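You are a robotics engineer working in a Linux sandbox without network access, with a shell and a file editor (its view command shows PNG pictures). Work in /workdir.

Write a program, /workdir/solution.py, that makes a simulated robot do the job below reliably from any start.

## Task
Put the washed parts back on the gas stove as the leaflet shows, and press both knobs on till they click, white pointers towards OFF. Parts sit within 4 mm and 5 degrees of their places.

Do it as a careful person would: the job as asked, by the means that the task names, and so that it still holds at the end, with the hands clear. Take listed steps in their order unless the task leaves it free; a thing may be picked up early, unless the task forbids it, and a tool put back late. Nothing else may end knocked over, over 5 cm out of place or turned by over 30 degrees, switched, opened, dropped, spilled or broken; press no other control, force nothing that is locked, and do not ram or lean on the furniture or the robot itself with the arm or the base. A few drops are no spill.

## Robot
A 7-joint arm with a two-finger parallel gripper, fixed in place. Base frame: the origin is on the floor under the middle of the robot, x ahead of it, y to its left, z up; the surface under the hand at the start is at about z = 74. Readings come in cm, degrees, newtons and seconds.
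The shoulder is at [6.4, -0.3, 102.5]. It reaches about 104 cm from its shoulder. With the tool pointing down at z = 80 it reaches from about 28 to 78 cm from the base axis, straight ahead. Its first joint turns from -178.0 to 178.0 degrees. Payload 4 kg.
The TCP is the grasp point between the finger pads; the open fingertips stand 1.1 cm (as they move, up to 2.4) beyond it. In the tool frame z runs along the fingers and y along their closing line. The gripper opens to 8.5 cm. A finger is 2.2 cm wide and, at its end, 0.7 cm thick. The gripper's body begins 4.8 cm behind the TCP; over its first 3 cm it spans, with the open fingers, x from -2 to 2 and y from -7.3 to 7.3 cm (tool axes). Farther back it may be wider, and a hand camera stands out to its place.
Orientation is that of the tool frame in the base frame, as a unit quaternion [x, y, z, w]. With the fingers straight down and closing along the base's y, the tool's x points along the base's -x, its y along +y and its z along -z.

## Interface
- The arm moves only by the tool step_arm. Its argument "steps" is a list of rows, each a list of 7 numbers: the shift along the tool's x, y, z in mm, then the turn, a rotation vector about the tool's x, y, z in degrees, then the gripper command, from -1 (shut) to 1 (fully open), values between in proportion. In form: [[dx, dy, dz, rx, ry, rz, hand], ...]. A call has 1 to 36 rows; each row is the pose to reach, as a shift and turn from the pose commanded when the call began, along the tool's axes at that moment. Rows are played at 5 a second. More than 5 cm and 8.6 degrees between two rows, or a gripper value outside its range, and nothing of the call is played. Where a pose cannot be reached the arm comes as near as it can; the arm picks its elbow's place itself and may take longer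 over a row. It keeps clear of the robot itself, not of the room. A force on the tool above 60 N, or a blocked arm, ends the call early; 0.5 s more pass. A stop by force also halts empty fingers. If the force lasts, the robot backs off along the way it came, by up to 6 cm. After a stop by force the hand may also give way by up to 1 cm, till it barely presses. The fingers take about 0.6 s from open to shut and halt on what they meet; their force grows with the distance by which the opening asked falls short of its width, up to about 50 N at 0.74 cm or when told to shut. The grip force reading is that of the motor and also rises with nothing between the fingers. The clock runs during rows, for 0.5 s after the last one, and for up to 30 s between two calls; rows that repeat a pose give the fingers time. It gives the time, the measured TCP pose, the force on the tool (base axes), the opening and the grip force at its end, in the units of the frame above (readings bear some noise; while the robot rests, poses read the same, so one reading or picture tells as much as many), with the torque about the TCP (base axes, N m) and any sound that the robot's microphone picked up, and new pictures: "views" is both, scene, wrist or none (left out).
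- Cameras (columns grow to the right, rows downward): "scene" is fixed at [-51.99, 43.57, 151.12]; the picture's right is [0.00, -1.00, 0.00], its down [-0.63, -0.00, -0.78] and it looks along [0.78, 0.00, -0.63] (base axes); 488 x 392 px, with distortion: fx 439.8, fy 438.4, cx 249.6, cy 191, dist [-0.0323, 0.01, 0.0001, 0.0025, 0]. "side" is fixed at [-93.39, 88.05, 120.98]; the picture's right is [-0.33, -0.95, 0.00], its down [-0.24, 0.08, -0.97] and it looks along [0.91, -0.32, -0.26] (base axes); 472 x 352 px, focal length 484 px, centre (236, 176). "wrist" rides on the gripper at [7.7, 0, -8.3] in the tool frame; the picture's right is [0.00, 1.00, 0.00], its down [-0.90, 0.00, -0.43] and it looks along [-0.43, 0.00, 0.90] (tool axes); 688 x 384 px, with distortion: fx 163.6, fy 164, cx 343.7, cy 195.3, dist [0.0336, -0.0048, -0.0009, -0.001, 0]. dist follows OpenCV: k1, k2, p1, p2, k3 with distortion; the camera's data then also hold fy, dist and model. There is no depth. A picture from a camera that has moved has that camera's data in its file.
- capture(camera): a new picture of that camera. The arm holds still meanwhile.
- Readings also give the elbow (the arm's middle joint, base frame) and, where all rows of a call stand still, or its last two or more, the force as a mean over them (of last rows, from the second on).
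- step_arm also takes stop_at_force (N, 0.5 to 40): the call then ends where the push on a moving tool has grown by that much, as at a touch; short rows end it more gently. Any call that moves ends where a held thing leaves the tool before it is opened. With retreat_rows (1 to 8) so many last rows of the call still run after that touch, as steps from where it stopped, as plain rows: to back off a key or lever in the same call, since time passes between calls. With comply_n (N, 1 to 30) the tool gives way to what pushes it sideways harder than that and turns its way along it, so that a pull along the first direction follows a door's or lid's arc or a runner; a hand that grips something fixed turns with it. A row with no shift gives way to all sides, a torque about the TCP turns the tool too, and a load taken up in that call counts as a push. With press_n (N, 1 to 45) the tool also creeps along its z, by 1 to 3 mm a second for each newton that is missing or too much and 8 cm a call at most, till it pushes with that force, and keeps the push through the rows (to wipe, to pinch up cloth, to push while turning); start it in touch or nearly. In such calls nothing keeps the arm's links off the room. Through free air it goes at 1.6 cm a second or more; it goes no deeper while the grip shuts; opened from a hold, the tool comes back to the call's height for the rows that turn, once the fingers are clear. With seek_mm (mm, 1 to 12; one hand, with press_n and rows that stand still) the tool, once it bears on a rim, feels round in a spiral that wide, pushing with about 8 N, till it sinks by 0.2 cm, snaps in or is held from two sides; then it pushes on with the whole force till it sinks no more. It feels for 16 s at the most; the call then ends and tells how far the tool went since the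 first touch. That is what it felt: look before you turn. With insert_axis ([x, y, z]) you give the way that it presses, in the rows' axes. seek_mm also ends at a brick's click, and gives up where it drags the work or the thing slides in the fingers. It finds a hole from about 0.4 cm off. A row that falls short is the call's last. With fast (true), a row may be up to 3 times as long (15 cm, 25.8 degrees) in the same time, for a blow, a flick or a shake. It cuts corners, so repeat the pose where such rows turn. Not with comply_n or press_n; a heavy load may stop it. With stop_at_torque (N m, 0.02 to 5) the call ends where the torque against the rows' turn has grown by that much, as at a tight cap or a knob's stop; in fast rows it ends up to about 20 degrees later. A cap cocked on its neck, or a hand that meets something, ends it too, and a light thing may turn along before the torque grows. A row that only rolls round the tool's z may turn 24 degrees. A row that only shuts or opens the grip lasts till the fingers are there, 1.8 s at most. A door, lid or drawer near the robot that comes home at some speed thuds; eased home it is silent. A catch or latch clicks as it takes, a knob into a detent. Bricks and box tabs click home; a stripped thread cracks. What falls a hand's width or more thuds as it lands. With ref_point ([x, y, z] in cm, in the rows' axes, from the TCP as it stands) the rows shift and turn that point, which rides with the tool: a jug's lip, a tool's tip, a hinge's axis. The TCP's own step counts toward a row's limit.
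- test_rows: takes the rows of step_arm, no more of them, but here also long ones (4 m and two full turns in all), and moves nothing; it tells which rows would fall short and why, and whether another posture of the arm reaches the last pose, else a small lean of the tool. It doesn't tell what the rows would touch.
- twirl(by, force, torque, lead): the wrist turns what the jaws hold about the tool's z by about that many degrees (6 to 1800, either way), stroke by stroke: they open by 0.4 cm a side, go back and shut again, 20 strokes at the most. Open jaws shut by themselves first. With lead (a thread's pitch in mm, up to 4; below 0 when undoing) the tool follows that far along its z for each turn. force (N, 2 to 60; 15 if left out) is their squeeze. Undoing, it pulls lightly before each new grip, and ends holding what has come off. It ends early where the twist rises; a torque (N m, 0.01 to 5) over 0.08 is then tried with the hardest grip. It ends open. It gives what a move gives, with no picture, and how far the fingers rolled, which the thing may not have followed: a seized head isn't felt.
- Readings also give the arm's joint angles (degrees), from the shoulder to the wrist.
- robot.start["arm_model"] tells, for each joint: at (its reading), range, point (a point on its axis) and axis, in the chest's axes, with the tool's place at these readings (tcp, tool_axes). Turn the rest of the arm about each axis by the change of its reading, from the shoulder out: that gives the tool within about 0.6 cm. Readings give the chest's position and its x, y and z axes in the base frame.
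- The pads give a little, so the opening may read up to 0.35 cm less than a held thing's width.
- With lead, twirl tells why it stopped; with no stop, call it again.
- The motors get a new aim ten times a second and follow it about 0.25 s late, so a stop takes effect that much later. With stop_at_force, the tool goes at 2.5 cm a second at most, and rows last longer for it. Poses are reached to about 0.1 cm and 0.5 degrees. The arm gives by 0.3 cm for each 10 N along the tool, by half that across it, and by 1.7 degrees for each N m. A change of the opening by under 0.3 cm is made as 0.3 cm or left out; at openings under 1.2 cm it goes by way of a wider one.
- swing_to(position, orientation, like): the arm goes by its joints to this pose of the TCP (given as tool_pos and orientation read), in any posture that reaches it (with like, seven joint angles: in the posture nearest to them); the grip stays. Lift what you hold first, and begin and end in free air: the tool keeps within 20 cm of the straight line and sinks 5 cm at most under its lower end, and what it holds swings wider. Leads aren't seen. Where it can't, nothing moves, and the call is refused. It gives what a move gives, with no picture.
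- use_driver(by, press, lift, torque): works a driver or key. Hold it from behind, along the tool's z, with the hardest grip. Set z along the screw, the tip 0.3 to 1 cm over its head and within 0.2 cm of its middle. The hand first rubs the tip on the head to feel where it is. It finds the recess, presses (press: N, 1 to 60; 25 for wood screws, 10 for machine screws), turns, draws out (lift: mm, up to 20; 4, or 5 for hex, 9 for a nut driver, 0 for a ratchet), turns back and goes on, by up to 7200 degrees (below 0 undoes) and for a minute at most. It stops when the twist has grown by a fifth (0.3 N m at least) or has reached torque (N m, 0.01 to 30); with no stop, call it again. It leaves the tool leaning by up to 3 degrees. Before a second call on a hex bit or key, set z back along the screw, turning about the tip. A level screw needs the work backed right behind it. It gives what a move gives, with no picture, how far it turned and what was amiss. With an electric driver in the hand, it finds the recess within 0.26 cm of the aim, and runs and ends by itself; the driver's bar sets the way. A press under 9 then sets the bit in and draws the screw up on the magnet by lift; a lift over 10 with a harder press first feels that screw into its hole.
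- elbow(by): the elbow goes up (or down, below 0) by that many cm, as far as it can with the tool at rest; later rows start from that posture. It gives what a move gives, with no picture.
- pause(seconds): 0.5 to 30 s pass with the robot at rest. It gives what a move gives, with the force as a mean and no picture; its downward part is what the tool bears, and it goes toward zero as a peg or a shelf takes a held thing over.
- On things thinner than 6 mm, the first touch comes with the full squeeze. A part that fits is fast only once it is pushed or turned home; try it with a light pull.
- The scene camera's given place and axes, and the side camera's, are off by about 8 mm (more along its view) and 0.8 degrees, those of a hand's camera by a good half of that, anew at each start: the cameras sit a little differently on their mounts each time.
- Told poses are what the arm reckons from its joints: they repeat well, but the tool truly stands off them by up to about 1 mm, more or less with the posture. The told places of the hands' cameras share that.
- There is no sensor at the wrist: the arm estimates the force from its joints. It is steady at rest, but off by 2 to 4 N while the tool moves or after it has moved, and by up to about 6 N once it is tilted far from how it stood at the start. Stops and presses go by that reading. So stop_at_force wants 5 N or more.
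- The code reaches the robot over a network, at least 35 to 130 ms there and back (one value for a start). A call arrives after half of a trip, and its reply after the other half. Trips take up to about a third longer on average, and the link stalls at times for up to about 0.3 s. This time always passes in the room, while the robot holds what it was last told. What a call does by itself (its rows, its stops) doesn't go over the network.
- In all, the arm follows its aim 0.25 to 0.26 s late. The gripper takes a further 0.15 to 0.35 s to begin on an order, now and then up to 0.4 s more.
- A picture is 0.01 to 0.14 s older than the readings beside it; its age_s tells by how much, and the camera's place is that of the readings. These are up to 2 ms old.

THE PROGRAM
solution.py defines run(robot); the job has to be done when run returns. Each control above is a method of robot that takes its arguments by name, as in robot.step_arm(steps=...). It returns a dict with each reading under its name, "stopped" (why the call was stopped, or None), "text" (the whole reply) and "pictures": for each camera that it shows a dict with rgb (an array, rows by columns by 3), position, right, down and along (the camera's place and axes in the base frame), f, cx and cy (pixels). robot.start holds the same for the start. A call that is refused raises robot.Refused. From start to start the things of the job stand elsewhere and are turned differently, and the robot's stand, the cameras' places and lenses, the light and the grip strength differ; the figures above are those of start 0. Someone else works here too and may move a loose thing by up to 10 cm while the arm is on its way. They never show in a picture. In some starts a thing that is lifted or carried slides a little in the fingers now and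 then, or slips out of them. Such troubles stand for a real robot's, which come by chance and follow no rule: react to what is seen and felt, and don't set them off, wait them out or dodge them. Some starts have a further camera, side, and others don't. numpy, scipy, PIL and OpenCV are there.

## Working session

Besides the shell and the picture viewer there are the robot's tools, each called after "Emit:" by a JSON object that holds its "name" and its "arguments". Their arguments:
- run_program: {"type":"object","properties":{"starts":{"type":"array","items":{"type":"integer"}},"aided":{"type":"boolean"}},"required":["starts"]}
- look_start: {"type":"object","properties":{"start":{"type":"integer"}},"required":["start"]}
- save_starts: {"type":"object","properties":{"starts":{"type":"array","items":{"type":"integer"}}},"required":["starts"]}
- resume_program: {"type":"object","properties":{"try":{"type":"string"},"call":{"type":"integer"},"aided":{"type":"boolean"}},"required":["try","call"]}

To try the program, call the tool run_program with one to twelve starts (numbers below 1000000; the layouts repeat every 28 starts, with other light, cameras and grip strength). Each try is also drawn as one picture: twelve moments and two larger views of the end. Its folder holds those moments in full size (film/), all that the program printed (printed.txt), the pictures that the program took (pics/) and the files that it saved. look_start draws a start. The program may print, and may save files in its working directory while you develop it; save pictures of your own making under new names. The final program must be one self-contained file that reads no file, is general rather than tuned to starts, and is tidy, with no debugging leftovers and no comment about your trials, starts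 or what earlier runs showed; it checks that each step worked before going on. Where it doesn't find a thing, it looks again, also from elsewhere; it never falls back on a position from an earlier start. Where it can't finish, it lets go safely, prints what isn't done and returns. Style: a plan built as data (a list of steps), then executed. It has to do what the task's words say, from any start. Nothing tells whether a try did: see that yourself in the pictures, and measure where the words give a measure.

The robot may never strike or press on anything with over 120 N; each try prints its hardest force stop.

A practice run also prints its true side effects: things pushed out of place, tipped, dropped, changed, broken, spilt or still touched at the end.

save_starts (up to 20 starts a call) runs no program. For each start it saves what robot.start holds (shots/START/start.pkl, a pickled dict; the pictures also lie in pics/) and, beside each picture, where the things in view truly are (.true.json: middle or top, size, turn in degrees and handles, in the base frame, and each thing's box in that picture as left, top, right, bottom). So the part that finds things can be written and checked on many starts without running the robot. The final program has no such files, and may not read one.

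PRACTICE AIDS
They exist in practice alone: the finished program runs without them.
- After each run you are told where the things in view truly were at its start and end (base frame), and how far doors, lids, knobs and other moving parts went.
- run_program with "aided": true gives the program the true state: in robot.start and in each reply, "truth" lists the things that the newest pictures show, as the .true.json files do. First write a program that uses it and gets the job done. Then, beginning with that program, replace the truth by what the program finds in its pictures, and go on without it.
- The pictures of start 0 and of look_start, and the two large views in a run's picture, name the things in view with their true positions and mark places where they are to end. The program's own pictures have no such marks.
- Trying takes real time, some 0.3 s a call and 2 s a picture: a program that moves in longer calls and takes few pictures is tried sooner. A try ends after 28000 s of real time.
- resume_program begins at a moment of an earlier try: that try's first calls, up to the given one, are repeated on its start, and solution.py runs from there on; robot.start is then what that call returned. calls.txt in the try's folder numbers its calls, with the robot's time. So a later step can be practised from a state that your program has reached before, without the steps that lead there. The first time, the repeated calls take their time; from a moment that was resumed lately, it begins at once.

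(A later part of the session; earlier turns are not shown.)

View /workdir/pics/a.png

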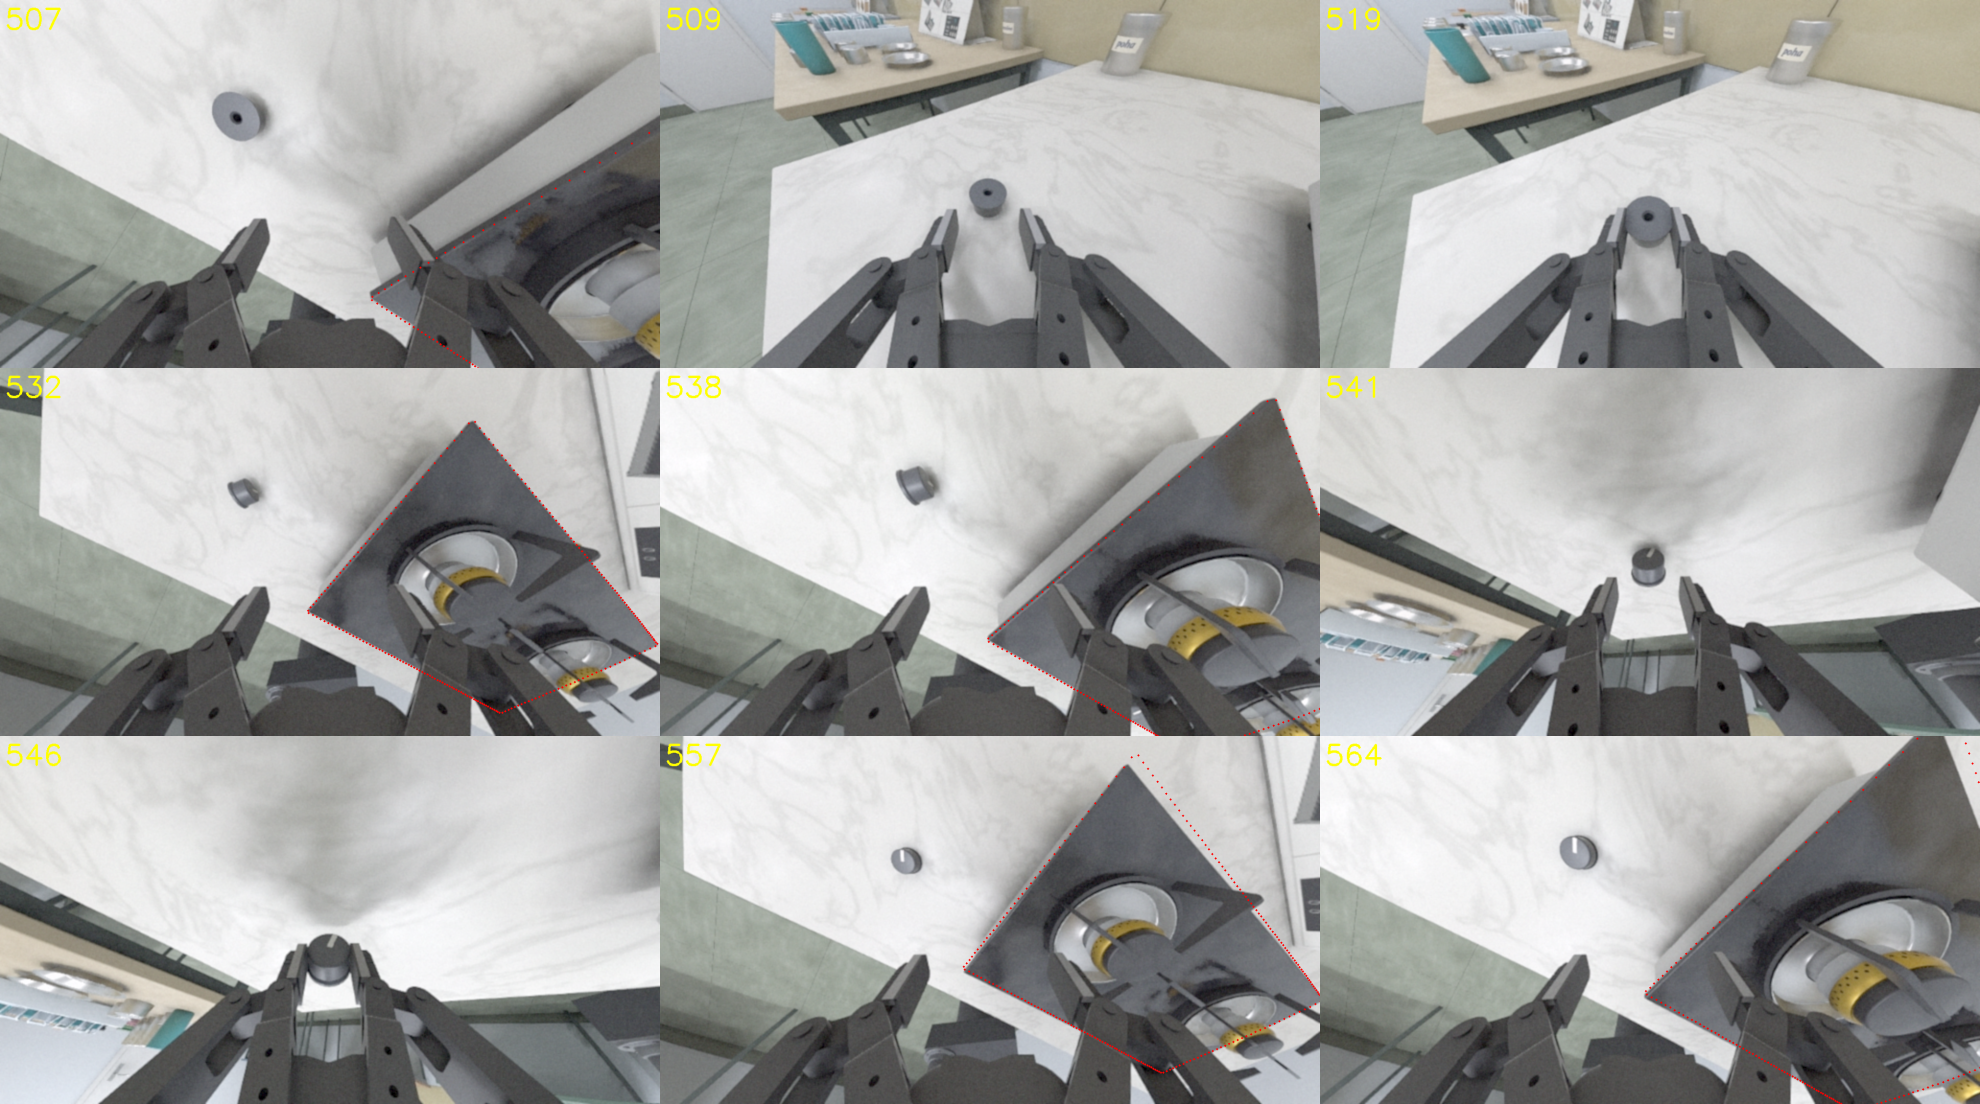

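```bash
cd /workdir && wc -l src/*.py && cat src/a_head.py && cat dev/build.sh
```

```text
  296 src/a_head.py
  415 src/b_vision.py
  157 src/c_arm.py
  327 src/d_plan.py
  353 src/e_job.py
 1548 total
"""Puts the washed parts back on the gas stove, in the leaflet's order.

The hand camera is first calibrated on the two burner stubs. Then each step of
PLAN is carried out alike: find the part, grasp it, measure how it sits in the
fingers, lower it onto its seat by feel, let go and check it from three sides.
A part that has slipped is sought again, pushed into the open and turned
upright if need be. Parts are known by their shapes; their places come from
the pictures alone.

Lengths are in cm, angles in degrees, forces in newtons. A pose is a position
and a rotation matrix; a part's pose is that of the middle of its underside.
"""
import itertools
from collections import namedtuple

import cv2
import numpy as np
from scipy.optimize import least_squares
from scipy.spatial.transform import Rotation

# ------------------------------------------------------------------ the plan

# Seats are given in the stove's frame: origin on the glass midway between the
# burners, x to the cook's right, y to the back, where OFF is printed.
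Step = namedtuple("Step", "title part seat")
PLAN = [
    Step("left drip tray", "large tray", (-13.5, 0, 0.1)),
    Step("right drip tray", "small tray", (13.5, 0, 0.1)),
    Step("left burner cup", "large cup", (-13.5, 0, 0.9)),
    Step("right burner cup", "small cup", (13.5, 0, 0.9)),
    Step("left brass ring", "large ring", (-13.5, 0, 2.7)),
    Step("right brass ring", "small ring", (13.5, 0, 2.7)),
    Step("left burner cap", "large cap", (-13.5, 0, 3.8)),
    Step("right burner cap", "small cap", (13.5, 0, 3.8)),
    Step("left pan support", "large support", (-13.5, 0, 0)),
    Step("right pan support", "small support", (13.5, 0, 0)),
    Step("left knob", "knob", (-4.2, -11.87, 0.15)),
    Step("right knob", "knob", (4.2, -11.87, 0.15)),
]

# The stove: its glass (middle and half sizes), the glass's height over the counter and
# overhang over the body, and the rims of the burner stubs (middle, inner and outer radius).
GLASS_MIDDLE, GLASS_HALF = np.array([0, -2.0, 0]), np.array([25, 13.5])
STOVE_HEIGHT, OVERHANG = 7.75, 0.9
STUBS = [((-13.5, 0, 1.8), 1.89, 2.33), ((13.5, 0, 1.8), 1.27, 1.76)]
SPINDLE_TOP = 1.3
COUNTER_GUESS = 74.0

# The arm: its shoulder, and the lengths from there to elbow, wrist and TCP.
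SHOULDER = np.array([6.0, 0.0, 102.5])
UPPER_ARM, FOREARM, HAND = 42.1, 31.4, 30.95
CAMERA_ON_TOOL = np.array([7.75, 0, -8.35])
OPEN = 8.5


class Stuck(Exception):
    """The job cannot go on."""


class Trouble(Exception):
    """Something did not go as it should, and may be tried again."""


class Dropped(Trouble):
    """The part has slipped out of the fingers."""


# ------------------------------------------------------------------ geometry

X, Y, UP = np.eye(3)


def unit(v):
    return v / np.linalg.norm(v, axis=-1, keepdims=True)


def wrap(angle, period=360):
    return (angle + period / 2) % period - period / 2


def heading(angle):
    a = np.radians(angle)
    return np.stack([np.cos(a), np.sin(a), 0 * a], -1)


def bearing(v):
    return np.degrees(np.arctan2(v[1], v[0]))


def apart(a, b):
    """Distance as seen from above."""
    return np.hypot(a[..., 0] - b[..., 0], a[..., 1] - b[..., 1])


def turn(axis, angle=1.0):
    return cv2.Rodrigues(np.radians(angle) * np.asarray(axis, float))[0]


def rotvec(matrix):
    return Rotation.from_matrix(matrix).as_rotvec(degrees=True)


def angle_between(a, b):
    return np.linalg.norm(rotvec(a @ b.T))


def box_corners(xs, ys, zs):
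    return np.array([(x, y, z) for x in xs for y in ys for z in zs], float)


class Pose:
    def __init__(self, p, R=np.eye(3)):
        self.p, self.R = np.array(p, float), R

    def __call__(self, points):
        return np.asarray(points, float) @ self.R.T + self.p

    def __mul__(self, other):
        return Pose(self(other.p), self.R @ other.R)

    def __add__(self, shift):
        return Pose(self.p + shift, self.R)

    def inverse(self):
        return Pose(-self.p @ self.R, self.R.T)

    def local(self, points):
        return (np.asarray(points, float) - self.p) @ self.R

    @property
    def yaw(self):
        return bearing(self.R[:, 0])

    @property
    def tilt(self):
        return np.degrees(np.arccos(np.clip(self.R[2, 2], -1, 1)))


def flat(p, yaw=0.0):
    return Pose(p, turn(UP, yaw))


def spun(pose, angle):
    """The pose, turned about its own z."""
    return pose * flat((0, 0, 0), angle)


def pointing_down(yaw, lean=0.0):
    """Tool axes with the camera's side towards yaw, the fingers leant that way."""
    return turn(UP, yaw) @ turn(X, 180) @ turn(Y, lean)


# ------------------------------------------------------- the shapes of things

def fingertip(opening):
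    """How far the fingertips stand beyond the TCP."""
    return np.sqrt(5.6 ** 2 - (opening / 2 - 0.5) ** 2) - 3.07 - 0.01 * (8.5 - opening)


def hand_pieces(opening):
    """The gripper as convex pieces, each a set of corners in the tool frame."""
    tip, y = fingertip(opening), opening / 2
    pieces = [box_corners((-2, 2), (-3.8, 3.8), (-5.0, -10))]
    for side in (-1, 1):
        knuckle = box_corners((-1.4, 1.4), (side * y, side * (y + 3.1)), (tip - 4.2, tip - 5.4))
        elbow = box_corners((-1.9, 1.9), (side * 1.0, side * (5.9 + y / 3)), (-6.0 - y / 4, -8.5))
        pieces += [box_corners((-1.1, 1.1), (side * y, side * (y + 0.75)), (tip, tip - 4.2)),
                   box_corners((-0.8, 0.8), (side * (y + 0.7), side * (y + 1.4)), (tip - 0.6, tip - 4.2)),
                   np.vstack([knuckle, elbow])]
    return pieces


WRIST_PIECES = [box_corners((6.5, 10.3), (-1.5, 1.5), (-8.0, -12)),
                box_corners((-5.2, -2), (-1.8, 1.8), (-7.8, -12.5)),
                box_corners((3.5, 8), (-4.6, 4.6), (-12.5, -18)),
                box_corners((-3.5, 3.5), (-3.5, 3.5), (-10, -22)),
                box_corners((-4.5, 4.5), (-4.5, 4.5), (-22, -35))]

# Cross-sections (radius, height) of the large parts, and which of their
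# corners show as rims. A small part is 0.6 less in every radius.
SECTIONS = {
    "tray": ([(2.64, 0), (5.92, 0), (6.52, 1.55), (6.38, 1.58), (5.93, 0.27), (2.62, 0.35)], [0, 1, 2, 4, 5]),
    "cup": ([(1.4, 0), (1.68, 0), (1.8, 0.9), (2.95, 0.9), (2.95, 2.4), (2.4, 2.4), (2.3, 1.8), (1.38, 1.43)],
            [0, 1, 2, 3, 4, 5, 6, 7]),
    "ring": ([(1.88, 0), (2.15, 0), (2.28, 0.6), (3.38, 0.6), (3.4, 1.05), (3.1, 1.8), (1.86, 1.8)],
             [0, 1, 2, 3, 4, 5, 6]),
    "cap": ([(0, 0), (1.62, 0), (1.75, 0.6), (2.85, 0.6), (2.87, 1.45), (0, 1.6)], [1, 2, 3, 4]),
    "support": ([(6.98, 0), (7.25, 0), (7.25, 1.3), (6.8, 1.3)], [0, 1, 2, 3]),
    "knob": ([(0, 1.2), (0.3, 1.2), (0.4, 0), (1.75, 0), (1.75, 0.15), (1.65, 0.35), (1.55, 2.05), (1.4, 2.2),
              (0, 2.2)], [2, 3, 4, 6]),
}
COLOURS = {"tray": "steel", "cup": "steel", "ring": "brass", "cap": "black", "support": "black", "knob": "black"}
PRONG = [(7.1, 1.15), (8.0, 1.15), (7.88, 6.8), (2.8, 6.8), (2.8, 6.25), (7.05, 5.65)]
PRONG_HALF = 0.2
# Points along the middle of a prong, as (way in from its outer edge, height).
PRONG_SPINE = [(0.5, z) for z in (2, 3, 4, 5)] + [(inward, 6.4) for inward in np.linspace(0.3, 4.9, 14)]
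POINTER = [(0.1, -0.19), (1.43, -0.19), (1.43, 0.19), (0.1, 0.19)]

# The rims that show from straight above, by which a part is first recognised.
TOP_RIMS = {"tray": [2, 4, 5], "cup": [4, 5, 7], "ring": [4, 6], "cap": [4], "support": [2, 0], "knob": [6, 4]}


def along_polygon(corners, spacing):
    """Points spread along a closed polygon's sides, and the sides' directions."""
    points, directions = [], []
    for a, b in zip(corners, np.roll(corners, -1, 0)):
        n = max(1, int(np.linalg.norm(b - a) / spacing))
        points.append(a + (b - a) * ((np.arange(n) + 0.5) / n)[:, None])
        directions.append(np.tile(unit(b - a), (n, 1)))
    return np.vstack(points), np.vstack(directions)


class Shape:
    """A part as a solid, with the edges that a camera may see on it."""
    CELL = 0.02

    def __init__(self, name):
        self.name, self.kind = name, name.split()[-1]
        self.less = 0.6 if name.startswith("small") else 0.0
        section, rims = SECTIONS[self.kind]
        self.section = self._sized(section)
        self.prong = self._sized(PRONG) if self.kind == "support" else None
        self.radius, self.height = (self.section if self.prong is None else self.prong).max(0)
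        self.period = {"support": 90, "knob": 360}.get(self.kind)
        self.body = self._raster(self.section)
        edges = []
        for r, z in self.section[rims]:
            angles = np.linspace(0, 360, int(12 + 15 * min(r, 5)), endpoint=False)
            edges.append((r * heading(angles) + z * UP, heading(angles + 90)))
        if self.kind == "knob":
            edges.append(along_polygon(np.c_[POINTER, np.full(4, self.height)], 0.1))
        if self.kind == "support":
            self.plate = self._raster(self.prong)
            for side in (-PRONG_HALF, PRONG_HALF):
                points, directions = along_polygon(np.insert(self.prong, 1, side, axis=1), 0.5)
                edges += [(points @ turn(UP, a), directions @ turn(UP, a)) for a in (0, 90, 180, 270)]
        self.points, self.tangents = (np.vstack(e) for e in zip(*edges))
        self.middle = UP * self.height / 2
        self.core = (np.argwhere(self.body)[::97, ::-1] - (0, 5)) * self.CELL
        self.core = self.core[:, :1] * heading(137.5 * np.arange(len(self.core))) + self.core[:, 1:] * UP
        walls = [(a, b) for a, b in zip(self.section, self.section[1:]) if b[1] - a[1] > 0.4]
        self.walls = np.array([(*(a + (b - a) * t), (b[0] - a[0]) / (b[1] - a[1]))
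                               for a, b in walls for t in np.arange(0.15, b[1] - a[1], 0.3) / (b[1] - a[1])])

    def lowest(self, pose):
        return pose(self.points)[:, 2].min()

    def resting(self, axes, spot):
        """The pose in which the part, turned that way, touches a level floor with its middle over spot."""
        offset = axes @ self.middle
        return Pose(spot - [offset[0], offset[1], (self.points @ axes[2]).min()], axes)

    def _sized(self, section):
        return np.array([(max(r - self.less, 0), z) for r, z in section])

    def _raster(self, section):
        image = np.zeros((400, 450), np.uint8)
        cv2.fillPoly(image, [np.round(section / self.CELL).astype(np.int32) + (0, 5)], 1)
        return cv2.erode(image, np.ones((3, 3))) > 0

    def _within(self, raster, r, z):
        rows, columns = np.clip(z / self.CELL + 5.5, 0, 399), np.clip(r / self.CELL + 0.5, 0, 449)
        return raster[rows.astype(int), columns.astype(int)]

    def contains(self, points):
        x, y, z = np.moveaxis(points, -1, 0)
        inside = self._within(self.body, np.hypot(x, y), z)
        if self.kind == "support":
            x, y = np.abs(x), np.abs(y)
            inside |= (np.minimum(x, y) < PRONG_HALF - 0.02) & self._within(self.plate, np.maximum(x, y), z)
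        return inside

    def flanks(self, eye):
        """The points, with their directions, where sight lines graze the part's outer walls."""
        r, z, slope = self.walls.T
        cosine = (r + slope * (eye[2] - z)) / (np.hypot(*eye[:2]) + 1e-6)
        r, z, slope, cosine = (np.tile(v[np.abs(cosine) < 0.95], 2) for v in (r, z, slope, cosine))
        out = heading(bearing(eye) + np.degrees(np.arccos(cosine)) * np.repeat((1, -1), len(r) // 2))
        return r[:, None] * out + z[:, None] * UP, unit(slope[:, None] * out + UP)

    def edges_from(self, eye):
        """The edge points that show from an eye in the part's frame. A black part shows mainly by its outline."""
        points, tangents = (np.vstack(pair) for pair in zip((self.points, self.tangents), self.flanks(eye)))
        reach = np.geomspace(0.08, 2 * self.radius, 160 if self.kind == "support" else 40)
        rays = unit(eye - points)[:, None] * reach[:, None]
        shown = ~self.contains(points[:, None] + rays).any(1)
        if COLOURS[self.kind] == "black":
            marks = {"support": False, "cap": apart(points, UP) < self.radius - 0.5,
                     "knob": (points[:, 2] > 2) | (apart(points, UP) < 1)}[self.kind]
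            shown &= marks | ~self.contains(points[:, None] - rays).any(1)
        return points[shown], tangents[shown]


SHAPES = {step.part: Shape(step.part) for step in PLAN}


#!/bin/bash
cd /workdir
cat src/*.py > solution.py
[ "$1" = final ] || cat dev/hook.py >> solution.py
python3 -c "import ast;ast.parse(open('/workdir/solution.py').read())" && wc -l solution.py
```

```bash
cd /workdir && cat src/e_job.py
```

```text
# ------------------------------------------------------------------- the job

# The places, in the stove's frame, from over which the counter is surveyed.
SURVEY = [(-40, 2, 0), (-42, -14, 0), (0, -18, 0), (42, -14, 0), (40, 2, 0)]
ATTEMPTS = 12


def sunk_in(shape, pose, goal):
    """Whether a part is down in its seat, rather than on the seat's rim."""
    return pose.p[2] - goal.p[2] < 0.55 * min(handling(shape).entry, 1.0)


def seated(shape, pose, goal):
    off = goal.inverse() * pose
    return (sunk_in(shape, pose, goal) and apart(pose.p, goal.p) < 0.4 and off.tilt < 5
            and (not shape.period or abs(wrap(off.yaw, shape.period)) < 3.5))


class Job:
    def __init__(self, robot):
        self.arm, self.start = Arm(robot), robot.start["pictures"]
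        self.room = None
        self.shape = None   # the part that is being worked on
        self.held = None    # its pose in the tool's frame, while it is held
        self.origin = None  # the pose from which it was taken
        self.astray = None  # where it was let go or touched, so that it may now lie any way up
        self.missed = None  # where it did not show from close by; if it is found there again, it is there

    # Getting about and looking

    def travel(self, goal):
        arm = self.arm
        body = hand_points(max(arm.opening, (arm.hand + 1) * OPEN / 2))
        if self.held is not None:
            body = np.vstack([body, self.held(outline_points(self.shape))])
        arm.move(self.room.route(arm.tool, goal, body, 3.5 if self.held is None else 2.0))

    def look_from(self, point, height, lean=0):
        self.travel(self.room.viewpoint(point, height, lean))
        self.arm.straighten()
        if self.arm.opening < OPEN - 0.5:
            self.arm.grip(OPEN)
        return self.arm.look(self.room.stove)

    def look_round(self, point, height):
        """Three pictures of a place, from its left, from behind it and from its right."""
        angle = bearing(point - SHOULDER)
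        return [self.look_from(point + share * height * heading(angle + side), height)
                for side, share in ((90, 0.45), (0, 0.3), (-90, 0.45))]

    def find_stove(self):
        arm = self.arm
        stove = guess_stove([View(self.start["scene"]), View(self.start["wrist"], tool=arm.tool)])
        angle = bearing(stove.p - SHOULDER)
        arm.swing(Pose(SHOULDER + 46 * heading(angle), pointing_down(angle)))
        for height in (30, 38, 24):
            arm.move(arc(arm.tool, viewpoint(stove(GLASS_MIDDLE - 5 * Y), height)))
            stove, views = guess_stove([arm.look()]), []
            for pose in calibration_poses(stove):
                arm.move(arc(arm.tool, pose))
                views.append(arm.look())
            try:
                arm.mount, stove = calibrate(views, stove)
                self.room = Room(stove)
                return
            except Trouble:
                continue
        raise Stuck("the stove was not found")

    def inspect(self, point, height, lean=0):
        """Looks at the counter from over a point, and brings the list of loose parts up to date."""
        room = self.room
        view = self.look_from(np.array([*point[:2], room.counter]), height, lean)
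        free = view.without(room.stove(GLASS_MIDDLE + box_corners((-25, 25), (-13.5, 13.5), (0, -7))), 1)
        found = [s for s in scan(view, room.counter, free) if room.off_leaflet(s.middle) > 0]

        def outdated(old):
            gone = (view.at(free, old.pose(outline_points(old.shape))).mean() > 0.9
                    and apart(old.middle, view.camera.p) < 0.7 * height
                    and evidence([view], old.shape, old.pose, 1.2)[0] < -0.3)
            return gone or any(overlap(old, new) and new.score > old.score - 0.15 for new in found)

        kept = [old for old in room.loose if not outdated(old)]
        room.loose = kept + [new for new in found if not any(overlap(old, new) for old in kept)]
        return found

    def survey(self):
        for place in SURVEY:
            self.inspect(self.room.stove(place), 36, 15 if place[1] > 0 else 0)
        self.room.extend_top()

    def find_standing(self, seat):
        """The pose of the part from a close look where it was last seen, or else at its look-alikes; or None."""
        room, shape = self.room, self.shape
        for _ in range(4):
            known = ([s for s in room.loose if s.shape is shape]
                     or [s for s in room.loose if room.misnamed(s) and abs(s.radius - shape.radius) < 2.1])
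            if not known:
                break
            old = min(known, key=lambda s: apart(s.middle, seat.p) / 100 - min(s.score, 0.85))
            for new in self.inspect(old.middle, 18 + 1.5 * shape.radius):
                if new.shape is shape and apart(new.middle, old.middle) < 3:
                    return new.pose
            room.loose = [s for s in room.loose if s is not old]
        return None

    def candidates(self, first):
        """Yields the score and pose of whatever looks like the part, round the given places first, then everywhere."""
        room, shape = self.room, self.shape
        for point in first + list(room.stove(SURVEY + [GLASS_MIDDLE])):
            views = self.look_round(room.floor_under(point), 24 + shape.radius)
            guesses = ranked(max(sweep(views, shape, spot, 3, 0.3), key=lambda guess: guess[0])
                             for spot in room.resting_places(point, 18))
            guesses = [g for g in guesses if has_colour(views, shape, g) and not room.accounts_for(shape, g)]
            for guess in guesses[:2]:
                floor = room.floor_under(guess(shape.middle))
                found = identify(self.look_round(floor, 15 + shape.radius), shape, floor)
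                if found is not None and not room.accounts_for(shape, found[1]):
                    yield found

    def search(self, first):
        """The pose of the part, however it lies. A doubtful match is taken only if there is no better one."""
        found = []
        for score, pose in self.candidates(first):
            found.append((score, pose))
            if score > SURE_SCORE:
                break
        if not found:
            raise Stuck(f"the {self.shape.name} was not found")
        part = Sighting(self.shape, ranked(found)[0])
        self.room.loose.append(part)
        self.astray = part.middle
        return part.pose

    def locate(self, seat):
        """The pose of the part as it lies now."""
        def sighted():
            return [s.middle for s in self.room.loose if s.shape is self.shape]

        if self.astray is not None:
            self.room.forget(self.astray)
            return self.search([self.astray])
        places, pose = sighted(), self.find_standing(seat)
        if pose is None:
            self.survey()
            places, pose = sighted() + places, self.find_standing(seat)
        return pose or self.search(places)

    # Handling a part

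    def tool_for(self, pose):
        """The tool pose that puts the held part there."""
        return pose * self.held.inverse()

    def take(self, part, grasp):
        """Grasps the part and lifts it a little."""
        arm, shape, h = self.arm, self.shape, handling(self.shape)
        middle = part(shape.middle)
        arm.set_opening(h.opening)
        self.travel(backed_off(part * grasp))
        spin = 2 if shape.period and part.tilt < 10 else 0
        pose, score = fit([arm.look(self.room.stove)], shape, part, (0.2, 0.2, 0, 0, 0, spin))
        if score > MATCH * GOOD_SCORE[shape.kind]:
            part = pose
        elif self.missed is None or apart(self.missed, middle) > 0.4:
            self.missed = middle
            raise Trouble("it is no longer where it was seen")
        self.room.forget(middle)
        self.astray, self.missed = middle, None
        arm.settle(backed_off(part * grasp))
        if not arm.feel(part * grasp, 0.5, 9):
            arm.line(backed_off(arm.tool))
            raise Trouble("the fingers met something on their way down")
        arm.settle(part * grasp)
        arm.grip(0)
        if not max(h.width - 0.45, h.width / 2) < arm.opening < h.width + 0.45:
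            self.release(max(h.opening, arm.opening + 1))
            raise Trouble("the fingers did not close on it")
        self.held, self.origin = arm.tool.inverse() * part, part
        free = within_reach(arm.tool + self.room.way_out(Sighting(shape, part)) + 0.2 * UP)
        arm.move(straight(arm.tool, free) + straight(free, within_reach(free + 2.3 * UP)))
        self.measure_held()

    def measure_held(self, least=1.0):
        """Looks at how the part sits in the fingers, and takes note if it has slid by more than the least."""
        arm, shape = self.arm, self.shape
        if arm.opening < handling(shape).width / 2:
            raise Dropped("the fingers are empty")
        before, pivot = arm.tool * self.held, arm.tool(UP * (fingertip(arm.opening) - 0.5))
        spread = (0.15, 0.05, 0.15, 2, 3, 1) if shape.kind == "tray" else (0.15, 0.02, 0.15, 0.3, 3, 0.3)
        views = [arm.look(self.room.stove)]
        pose = fit(views, shape, before, spread, arm.tool.R, pivot)[0]
        if max(np.linalg.norm(pose.p - before.p) / 0.25, angle_between(pose.R, before.R) / 4) < least:
            pose = before
        if shape.kind == "knob" and pose.tilt < 45:
            pose = with_pointer(views, shape, pose) or pose
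        self.held = arm.tool.inverse() * pose

    def release(self, opening, back_off=BACK_OFF):
        arm = self.arm
        self.astray = arm.tool.p if self.held is None else (arm.tool * self.held)(self.shape.middle)
        self.held = None
        arm.grip(opening)
        arm.line(within_reach(backed_off(arm.tool, back_off)))

    def set_down(self, goal):
        """Stands the held part on the counter, and leaves it room to settle."""
        self.travel(self.tool_for(goal + 1.5 * UP))
        self.arm.feel(self.tool_for(goal + -0.6 * UP), 0.15, 6)
        h = handling(self.shape)
        self.release(h.opening if goal.tilt < 10 else h.width + 3, 6)

    def push_out(self, part):
        """Pushes a part that leaves the fingers no room into the open."""
        arm, choice = self.arm, choose_push(self.room, part)
        if choice is None:
            raise Stuck(f"the {self.shape.name} lies where the fingers cannot get at it")
        tool, shift = choice
        arm.set_opening(0)
        self.travel(backed_off(tool))
        self.room.forget(part.middle)
        self.astray = part.middle + shift
        if arm.feel(tool, 0.4, 9):
            arm.feel(tool + shift, 0.4, 12)
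        arm.line(within_reach(backed_off(arm.tool + -0.5 * unit(shift))))

    def insert(self, goal):
        """Lowers the held part onto its seat; where it meets the rim, it feels round for the hole."""
        arm, shape, h = self.arm, self.shape, handling(self.shape)
        self.travel(self.tool_for(goal + UP * (h.entry + 1.0)))
        for least in (1.0, 0.0, 0.0):
            self.measure_held(least)
            arm.settle(self.tool_for(goal + UP * (h.entry + 0.4)))
            arm.feel(self.tool_for(goal + -0.6 * UP), 0.15, 7)
            if least == 0 and not sunk_in(shape, arm.tool * self.held, goal):
                arm.press(10, seek_mm=4)
            if sunk_in(shape, arm.tool * self.held, goal):
                return
            arm.line(self.tool_for(goal + UP * (h.entry + 1.0)))
        raise Trouble("it does not go onto its seat")

    def click_on(self, goal):
        """Presses a knob with the closed fingertips, harder each time, till it clicks."""
        arm = self.arm
        top = Pose(goal.p + UP * (self.shape.height + fingertip(0)), pointing_down(arm.tool.yaw))
        arm.grip(0)
        arm.line(top + 2 * UP)
        arm.settle(top + 0.8 * UP)
        arm.feel(top + -0.5 * UP, 0.15, 7)
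        for force in (20, 32, 45, 45):
            if "snap" not in arm.heard:
                arm.press(force)
        arm.line(top + 3 * UP)
        if "snap" not in arm.heard:
            raise Trouble("it does not click")

    def check(self, goal):
        """Looks from three sides whether the part lies on its seat."""
        shape, fitted = self.shape, self.room.fitted
        fitted.append(Sighting(shape, goal))
        try:
            views = self.look_round(goal.p, 16)
        finally:
            fitted.pop()
        pose, score = fit(views, shape, goal, (0.15, 0.15, 0.15, 2, 2, 2 if shape.period else 0))
        if shape.kind == "knob":
            pose = with_pointer(views, shape, pose)
        if pose is None or score < 0.27 or not seated(shape, pose, goal) or not has_colour(views, shape, pose):
            raise Trouble("it does not lie on its seat")
        fitted.append(Sighting(shape, goal))
        self.astray = None

    def attempt(self, seat):
        """Fits the part, or else only turns it over or pushes it into the open; tells whether it is fitted."""
        room, shape, part = self.room, self.shape, self.locate(seat)
        rise = 7 if shape.kind == "support" else 3.5
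        direct = choose_grasp(room, shape, part, seat_turns(shape, seat), rise) if part.tilt < 45 else None
        choice = direct or choose_turn(room, shape, part)
        if choice is None:
            self.push_out(Sighting(shape, part))
            return False
        grasp, goal = choice
        self.take(part, grasp)
        if not direct:
            self.set_down(goal)
            return False
        self.arm.heard = ""
        self.insert(goal)
        self.release(handling(shape).opening)
        if shape.kind == "knob":
            self.click_on(goal)
        self.check(goal)
        return True

    def empty_hand(self):
        """After a mishap, puts back what is still held; failing that, lowers it by feel where it is."""
        arm = self.arm
        for way in (lambda: self.set_down(self.origin), self.lower_here):
            if self.held is not None:
                try:
                    way()
                except Dropped:
                    self.let_fall()
                except (Trouble, arm.robot.Refused):
                    continue
        if self.held is not None:
            raise Stuck(f"the {self.shape.name} could not be put down")

    def lower_here(self):
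        self.arm.feel(self.arm.tool + UP * (self.room.counter - self.arm.tool.p[2]), 0.4, 6)
        self.release(handling(self.shape).opening)

    def let_fall(self):
        """Notes where a part has slipped out, and lifts the hand clear of it."""
        arm = self.arm
        self.astray, self.held = (arm.tool * self.held)(self.shape.middle), None
        arm.grip(handling(self.shape).opening)
        arm.line(within_reach(arm.tool + UP * (2 * self.shape.radius + 2)))

    def do(self, step):
        self.shape, seat = SHAPES[step.part], self.room.stove * flat(step.seat, 90)
        for _ in range(ATTEMPTS):
            try:
                if self.attempt(seat):
                    return
            except Dropped as trouble:
                print(f"{step.title}: {trouble}")
                self.let_fall()
            except (Trouble, self.arm.robot.Refused) as trouble:
                print(f"{step.title}: {trouble}")
                self.empty_hand()
        raise Stuck(f"the {step.title} could not be fitted")

    def withdraw(self):
        if self.room is not None:
            self.travel(self.room.viewpoint(self.room.stove(GLASS_MIDDLE - 10 * Y), 32))


def run(robot):
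    job, steps = Job(robot), list(PLAN)
    try:
        job.find_stove()
        job.survey()
        while steps:
            job.do(steps[0])
            steps.pop(0)
        print("All parts are back on the stove.")
    except (Stuck, Trouble, robot.Refused) as trouble:
        print(f"Stopped: {trouble}. Not done: {', '.join(step.title for step in steps)}.")
    try:
        job.withdraw()
    except (Trouble, robot.Refused) as trouble:
        print(f"The hand could not be drawn back: {trouble}.")
```

```bash
cd /workdir && cat src/d_plan.py
```

```text
# ------------------------------------------------------ clearance and grasps

def hand_points(opening):
    pieces = hand_pieces(opening) + WRIST_PIECES
    return np.vstack([((p[:, None] + p[None]) / 2)[np.triu_indices(len(p))] for p in pieces])


def outline_points(shape):
    circle = shape.radius * heading(np.arange(0, 360, 20))
    return np.vstack([circle, circle / 2, circle + UP * shape.height])


class Room:
    """What the hand has to keep clear of."""

    def __init__(self, stove):
        self.stove, self.counter = stove, stove.p[2] - STOVE_HEIGHT
        self.loose, self.fitted = [], []
        self.top = stove(GLASS_MIDDLE + box_corners((-25, 25), (-13.5, 13.5), (0,)))[:, :2]

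    def extend_top(self):
        """Where a part lies, there is counter."""
        rims = [s.middle + s.radius * heading(np.arange(0, 360, 45)) for s in self.loose if s.score > 0.8]
        self.top = cv2.convexHull(np.vstack([self.top] + [rim[:, :2] for rim in rims]).astype(np.float32))[:, 0]

    def space(self, spot, except_at):
        """How far a place on the counter or on the glass is from the nearest thing or edge."""
        edge = self.beyond_glass(spot).max()
        inside = cv2.pointPolygonTest(self.top.astype(np.float32), tuple(spot[:2]), True)
        things = [apart(spot, middle) - radius for middle, radius, _ in self.posts() if apart(middle, except_at) > 1]
        return min(things + ([-edge] if self.on_glass(spot) else [edge + OVERHANG, inside + 2]))

    def free_spots(self, radius, except_at):
        """Places on the counter with room for a part of that radius, roomy and near ones first."""
        options = []
        for spot in self.stove(grid(-STOVE_HEIGHT * UP, 60, 3)).reshape(-1, 3):
            space = self.space(spot, except_at)
            if space > radius + 2 and 35 < apart(spot, SHOULDER) < 80:
                options.append((min(space, radius + 8) - apart(spot, except_at) / 15, spot))
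        return ranked(options)[:40]

    def posts(self):
        """Parts, stubs and spindles as upright cylinders: middle, radius, top."""
        posts = [(s.middle, s.radius, s.top) for s in self.loose + self.fitted]
        posts += [(self.stove(stub), outer + 0.2, self.stove(stub)[2]) for stub, _, outer in STUBS]
        return posts + [(self.stove(step.seat), 0.5, self.stove.p[2] + SPINDLE_TOP)
                        for step in PLAN if step.part == "knob"]

    def clearance(self, points, except_at=None):
        """The least distance of the points from anything.

        What stands at except_at is left out, and the floor under it may be skimmed."""
        points = np.reshape(points, (-1, 3))

        def outside(level, above):
            return np.where((level > 0) & (above > 0), np.hypot(level, above), np.maximum(level, above)).min()

        local, height = self.stove.local(points), points[:, 2] - self.counter
        stove = np.linalg.norm((self.beyond_glass(points) + OVERHANG * ramp(local[:, 2:], -2, -5)).clip(0), axis=1)
        gaps = [height.min(), outside(stove, local[:, 2]), outside(self.off_leaflet(points), height - 28)]
        if except_at is not None:
            gaps[self.on_glass(except_at)] *= 4
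        for middle, radius, top in self.posts():
            if except_at is None or apart(middle, except_at) > 1.0:
                gaps.append(outside(apart(points, middle) - radius, points[:, 2] - top))
        return min(gaps)

    def off_leaflet(self, points):
        """The level distance from the leaflet, which leans back behind the stove."""
        x, y, z = self.stove.local(points).T
        return np.maximum(np.abs(x) - 30, 15 + 0.5 * np.clip(z + STOVE_HEIGHT, 0, 27) - y)

    def beyond_glass(self, points):
        return np.abs(self.stove.local(points) - GLASS_MIDDLE)[..., :2] - GLASS_HALF

    def on_glass(self, point):
        return bool(self.beyond_glass(point).max() < 0 and point[2] > self.stove.p[2] - 3)

    def way_out(self, part):
        """The level shift that brings a part on the counter out from under the glass's edge."""
        gaps, sides = self.beyond_glass(part.middle), np.sign(self.stove.local(part.middle) - GLASS_MIDDLE)
        length = 0 if self.on_glass(part.middle) else max(part.radius + 0.7 - gaps.max(), 0)
        return length * (self.stove.R * sides)[:, gaps.argmax()]

    def floor_under(self, point):
        return np.array([*point[:2], self.stove.p[2] if self.on_glass(point) else self.counter])

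    def resting_places(self, centre, half):
        """Points 6 cm apart on whatever a part may have fallen on: the counter, the glass or a burner."""
        places = []
        for spot in grid(np.array([*centre[:2], self.stove.p[2]]), half, 6).reshape(-1, 3):
            levels = {self.floor_under(spot + 3 * heading(angle))[2] for angle in range(0, 360, 45)}
            burner = [s.top for s in self.fitted if s.shape.kind in ("cup", "ring") and apart(s.middle, spot) < 6]
            places += [np.array([*spot[:2], z]) for z in [*levels, *sorted(burner)[-1:]]]
        return places

    def misnamed(self, sighting):
        """Whether a loose part is one too many of its name, the others being fitted or seen better."""
        others = self.fitted + [s for s in self.loose if s.score > sighting.score]
        return sum(s.shape is sighting.shape for s in others) >= sum(s.part == sighting.shape.name for s in PLAN)

    def accounts_for(self, shape, pose):
        """Whether what looks like this part may be one of those that are known to be there."""
        middle = pose(shape.middle)
        known = [s for s in self.loose if not self.misnamed(s)]
        known += [s for s in self.fitted if middle[2] < s.middle[2] + 0.5]
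        return any(apart(s.middle, middle) < 1.5 and s.radius > shape.radius - 2 for s in known)

    def forget(self, point):
        self.loose = [s for s in self.loose if np.linalg.norm(s.middle - point) > 1.0]

    def viewpoint(self, target, height, lean=0):
        """A tool pose with the camera that high over a point, or as much higher as keeps the hand clear."""
        for more in range(0, 30, 2):
            tool = viewpoint(target, height + more, lean)
            if self.clearance(tool(hand_points(OPEN))) > 2:
                return tool
        raise Trouble("there is no room for the hand over a place that has to be looked at")

    def route(self, start, goal, body, stride):
        """A way up, across and down again, as low as leaves the body (tool frame points) clear of things."""
        def raised(pose, z):
            return within_reach(pose + UP * max(z - pose.p[2], 0))

        for z in min(start.p[2], goal.p[2]) + np.arange(0, 36, 1.5):
            a, b = raised(start, z), raised(goal, z)
            for inward in (0, 4, 8, 12) if z > goal.p[2] and apart(a.p, b.p) > 25 else (0,):
                across = arc(a, b, stride, inward)
                if self.clearance([pose(body) for pose in across]) > 1.5:
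                    up = [raised(pose, 0) for pose in straight(start, start + UP * (a.p - start.p)[2], 2.5)]
                    down = [raised(pose, 0) for pose in straight(goal + UP * (b.p - goal.p)[2], goal, 2.5)]
                    return up + across + down
        raise Trouble("there is no clear way for the hand")


# For each kind of part: the width that is pinched, the opening to come in with, the height of the
# fingertips over the part's underside, and how far over its seat it may first meet something.
Handling = namedtuple("Handling", "width opening tip entry")
TRAY_WALL_SLOPE = 17.5
BACK_OFF = 4.0


def handling(shape):
    across = 2 * shape.radius
    return {"tray": Handling(0.45, 1.7, 0.7, 1.8),
            "cup": Handling(across, across + 1.1, 0.9, 0.9),
            "ring": Handling(across, across + 1.1, 0.5, 0.6),
            "cap": Handling(across, across + 1.1, 0.62, 0.6),
            "support": Handling(0.4, 2.4, 5.2, 1.6),
            "knob": Handling(3.25, 4.7, 0.55, 1.2)}[shape.kind]


def grasps(shape):
    """The ways to hold a part, as (cost, tool pose in the part's frame)."""
    h = handling(shape)
    options = []

    def add(cost, tip, axes):
        options.append((cost, Pose(tip - fingertip(h.width) * axes[:, 2], axes)))

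    if shape.kind == "tray":
        for angle in range(0, 360, 15):
            for side in (-1, 1):
                axes = turn(heading(angle + 90), TRAY_WALL_SLOPE) @ pointing_down(angle + 90 * side)
                add(0, (shape.radius - 0.35) * heading(angle) + h.tip * UP, axes)
    elif shape.kind == "support":
        for angle in range(0, 360, 90):
            for lean in range(0, 61, 10):
                for side in (0, 180):
                    tip = 0.4 * np.sin(np.radians(lean)) * heading(angle + side) + h.tip * UP
                    for r, cost in ((shape.radius - 2.7, 0), (shape.radius - 1.2, 1.0)):
                        add(cost + lean / 10, r * heading(angle) + tip, pointing_down(angle + side, lean))
    else:
        for angle in range(0, 360, 10):
            for lean in (0, 8, 16, 24, 32, 40, -8, -16):
                slant = np.sin(np.radians(lean))
                tip = np.clip(1.5 * slant, -0.5, 0.5) * heading(angle) + (h.tip + 0.9 * abs(slant)) * UP
                add(abs(lean) / 4, tip, pointing_down(angle, lean))
    return options


def backed_off(tool, by=BACK_OFF):
    return tool + tool.R[:, 2] * -by


def grasp_cost(room, shape, part, grasp, rise):
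    """How awkward it is for the hand to be at a part in that grasp and to lift it; infinite if it can't."""
    tool = part * grasp
    if not all(reachable(pose, 0.4) for pose in (tool, backed_off(tool), tool + UP * rise)):
        return np.inf
    body = hand_points(handling(shape).opening)
    way_in = [backed_off(tool, by) for by in (0, 1.5, 3)] + [backed_off(tool) + 3 * UP]
    gap = room.clearance([pose(body) for pose in way_in], part(shape.middle))
    joints = np.abs(posture(tool))
    strain = (joints[4] / 50) ** 2 + 2 * ramp(joints[5], 25, 10) + (joints[6] / 110) ** 2
    hidden = behind_stove(room.stove, backed_off(tool)(CAMERA_ON_TOOL), part(shape.points[::9])).mean()
    return np.inf if gap < 0.1 else 12 * max(0.8 - gap, 0) + strain + 3 * hidden


def seat_turns(shape, seat):
    """The poses in which a part counts as lying on a seat."""
    return [spun(seat, yaw) for yaw in range(0, 360, shape.period or 15)]


def choose_grasp(room, shape, part, goals, rise):
    """The best (grasp, goal) for taking a part to one of the goal poses, or None."""
    best = (np.inf, None)
    for cost, grasp in sorted(grasps(shape), key=lambda option: option[0]):
        if cost >= best[0]:
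            break
        cost += grasp_cost(room, shape, part, grasp, 2.5)
        if cost < best[0]:
            usable = [goal for goal in goals if reachable(goal * grasp + UP * rise, 0.4)]
            for goal in sorted(usable, key=lambda g: np.abs(posture(g * grasp))[[4, 6]] @ (2, 1))[:3]:
                total = cost + grasp_cost(room, shape, goal, grasp, rise)
                if total < best[0]:
                    best = (total, (grasp, goal))
    return best[1]


# A part on its edge falls upright from under the first tilt, and stays on its side at the second.
BALANCE = {"tray": (70, None), "cup": (70, None), "ring": (75, None), "cap": (75, None),
           "support": (40, None), "knob": (40, 96)}


def pinches(shape):
    """Where a part can be pinched from any side: the place and the closing line, in its frame."""
    waist = {"cup": 1.65, "ring": 0.9, "cap": 1.0, "knob": 1.25}.get(shape.kind)
    return [(waist * UP, line) for line in heading(np.arange(0, 360, 10))] if waist else []


def leaning_grasps(shape, part):
    """The grasps of a part in any attitude, as (lean, tool pose in the part's frame)."""
    h, floor = handling(shape), shape.lowest(part)
    fingers = np.vstack(hand_pieces(h.width)[1::3])
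    for place, line in pinches(shape):
        y = part.R @ line
        if abs(y[2]) < 0.3:
            x = unit(np.cross(y, -UP))
            for lean in range(-50, 66, 5):
                axes = np.c_[x, y, np.cross(x, y)] @ turn(Y, lean)
                tool = Pose(part(place) + (0.7 - fingertip(h.width)) * axes[:, 2], axes)
                lift = max(floor + 0.2 - tool(fingers)[:, 2].min(), 0)
                if lift < 1.1:
                    yield lean, part.inverse() * (tool + UP * lift)


def choose_turn(room, shape, part):
    """A grasp, and a pose on the counter, that bring a fallen part nearer to upright; or None."""
    (topple, side), picks = BALANCE[shape.kind], {}
    for lean, grasp in leaning_grasps(shape, part):
        cost = grasp_cost(room, shape, part, grasp, 2.5)
        if cost < 12:
            picks.setdefault(lean, []).append((cost + abs(lean) / 40, grasp))
    body, options = hand_points(handling(shape).opening), []
    for cost, grasp in (pick for group in picks.values() for pick in sorted(group, key=lambda g: g[0])[:4]):
        for lean in range(-60, 71, 5):
            rest = shape.resting(pointing_down(0, lean) @ grasp.R.T, np.zeros(3))
            if (rest * grasp)(body)[:, 2].min() < 0.3:
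                continue
            rest += 2.0 * (rest.R[:, 2] * (X + Y))  # it will fall towards its underside
            if rest.tilt <= topple + 1:
                options.append((cost + abs(lean) / 40 + rest.tilt / 8, grasp, rest))
            elif side and part.tilt > side + 30 and abs(rest.tilt - side) < 3:
                options.append((cost + abs(lean) / 40 + 20, grasp, rest))
            elif abs(rest.tilt - part.tilt) < 3:
                options.append((cost + abs(lean) / 40 + 40, grasp, rest))
    spots = room.free_spots(shape.radius + 1, part(shape.middle))
    for _, grasp, rest in sorted(options, key=lambda option: option[0]):
        for spot in spots:
            goals = [flat(spot, bearing(spot - SHOULDER) + yaw) * rest for yaw in range(0, 360, 20)]
            goals = [goal for goal in goals if reachable(goal * grasp, 0.4)]
            for goal in sorted(goals, key=lambda g: np.abs(posture(g * grasp))[[4, 6]] @ (2, 1))[:4]:
                if grasp_cost(room, shape, goal, grasp, 3) < 8:
                    return grasp, goal
    return None


def choose_push(room, part):
    """A tool pose with the closed fingertips behind a part, and a shift that pushes it into the open; or None."""
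    floor, body, options = room.floor_under(part.middle), hand_points(0), []
    for shift in np.vstack([length * heading(np.arange(0, 360, 5)) for length in (6, 12)]):
        spaces = [room.space(floor + shift * t, floor) for t in np.linspace(0, 1, 6)]
        behind = floor - (part.radius + 1.7) * unit(shift)
        if min(spaces) > min(spaces[0], part.radius) - 0.1 and room.space(behind, floor) > 1:
            merit = min(spaces[-1], part.radius + 4) - apart(floor + shift, SHOULDER) / 5
            options += [(merit - np.hypot(side, back) / 12, (behind, shift, side, back))
                        for side in range(-45, 46, 15) for back in range(-45, 46, 15)]
    for (behind, shift, side, back), yaw in itertools.product(ranked(options), (0, 90, 180, 270)):
        axes = turn(UP, bearing(shift)) @ turn(Y, back) @ turn(X, side) @ pointing_down(yaw)
        tool = Pose(behind - max(back, 0) / 40 * unit(shift) - fingertip(0) * axes[:, 2], axes)
        tool += UP * (floor[2] + 0.6 - tool(body)[:, 2].min())
        way_in = [backed_off(tool) + 3 * UP, backed_off(tool), backed_off(tool, 2), tool]
        way_on = [tool + shift / 2, tool + shift, backed_off(tool + shift)]
        if (all(reachable(pose, 0.4) for pose in way_in + way_on)
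                and room.clearance([pose(body) for pose in way_in]) > 0.2
                and room.clearance([pose(body) for pose in way_on], floor) > 0.2):
            return tool, shift
    return None


def viewpoint(target, height, lean=0):
    """A tool pose that puts the camera over a point, or as near to that as the arm reaches."""
    angle = bearing(target - SHOULDER)
    for short in (0, 3, 6, 9, 13, 18, 24):
        for more in (0, 10, 20, 30):
            for roll in (0, 50, -50, 90, -90):
                axes = turn(heading(angle + 90), -lean - more) @ pointing_down(angle + roll)
                tool = Pose(target + UP * height - short * heading(angle) - axes @ CAMERA_ON_TOOL, axes)
                if reachable(tool, 0.5):
                    return tool
    raise Trouble("a place that has to be looked at is out of reach")


def calibration_poses(stove):
    """Tool poses that show each stub to the camera from many sides."""
    attitudes = [(-130, 0, 0), (-70, 25, 0), (-30, 0, -20), (0, 30, 0), (30, 0, 20), (80, 10, 0), (130, 20, 0)]
    poses = []
    for (stub, _, _), order in zip(STUBS, (-1, 1)):
        angle = bearing(stove(stub) - SHOULDER)
        for roll, lean, side in attitudes[::order]:
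            axes = turn(heading(angle + 90), -lean) @ turn(heading(angle), side) @ pointing_down(angle + roll)
            sight = axes @ (-0.15, 0, 1)
            poses.append(within_reach(Pose(stove(stub) + sight * 16 / sight[2] - axes @ CAMERA_ON_TOOL, axes)))
    return poses
```

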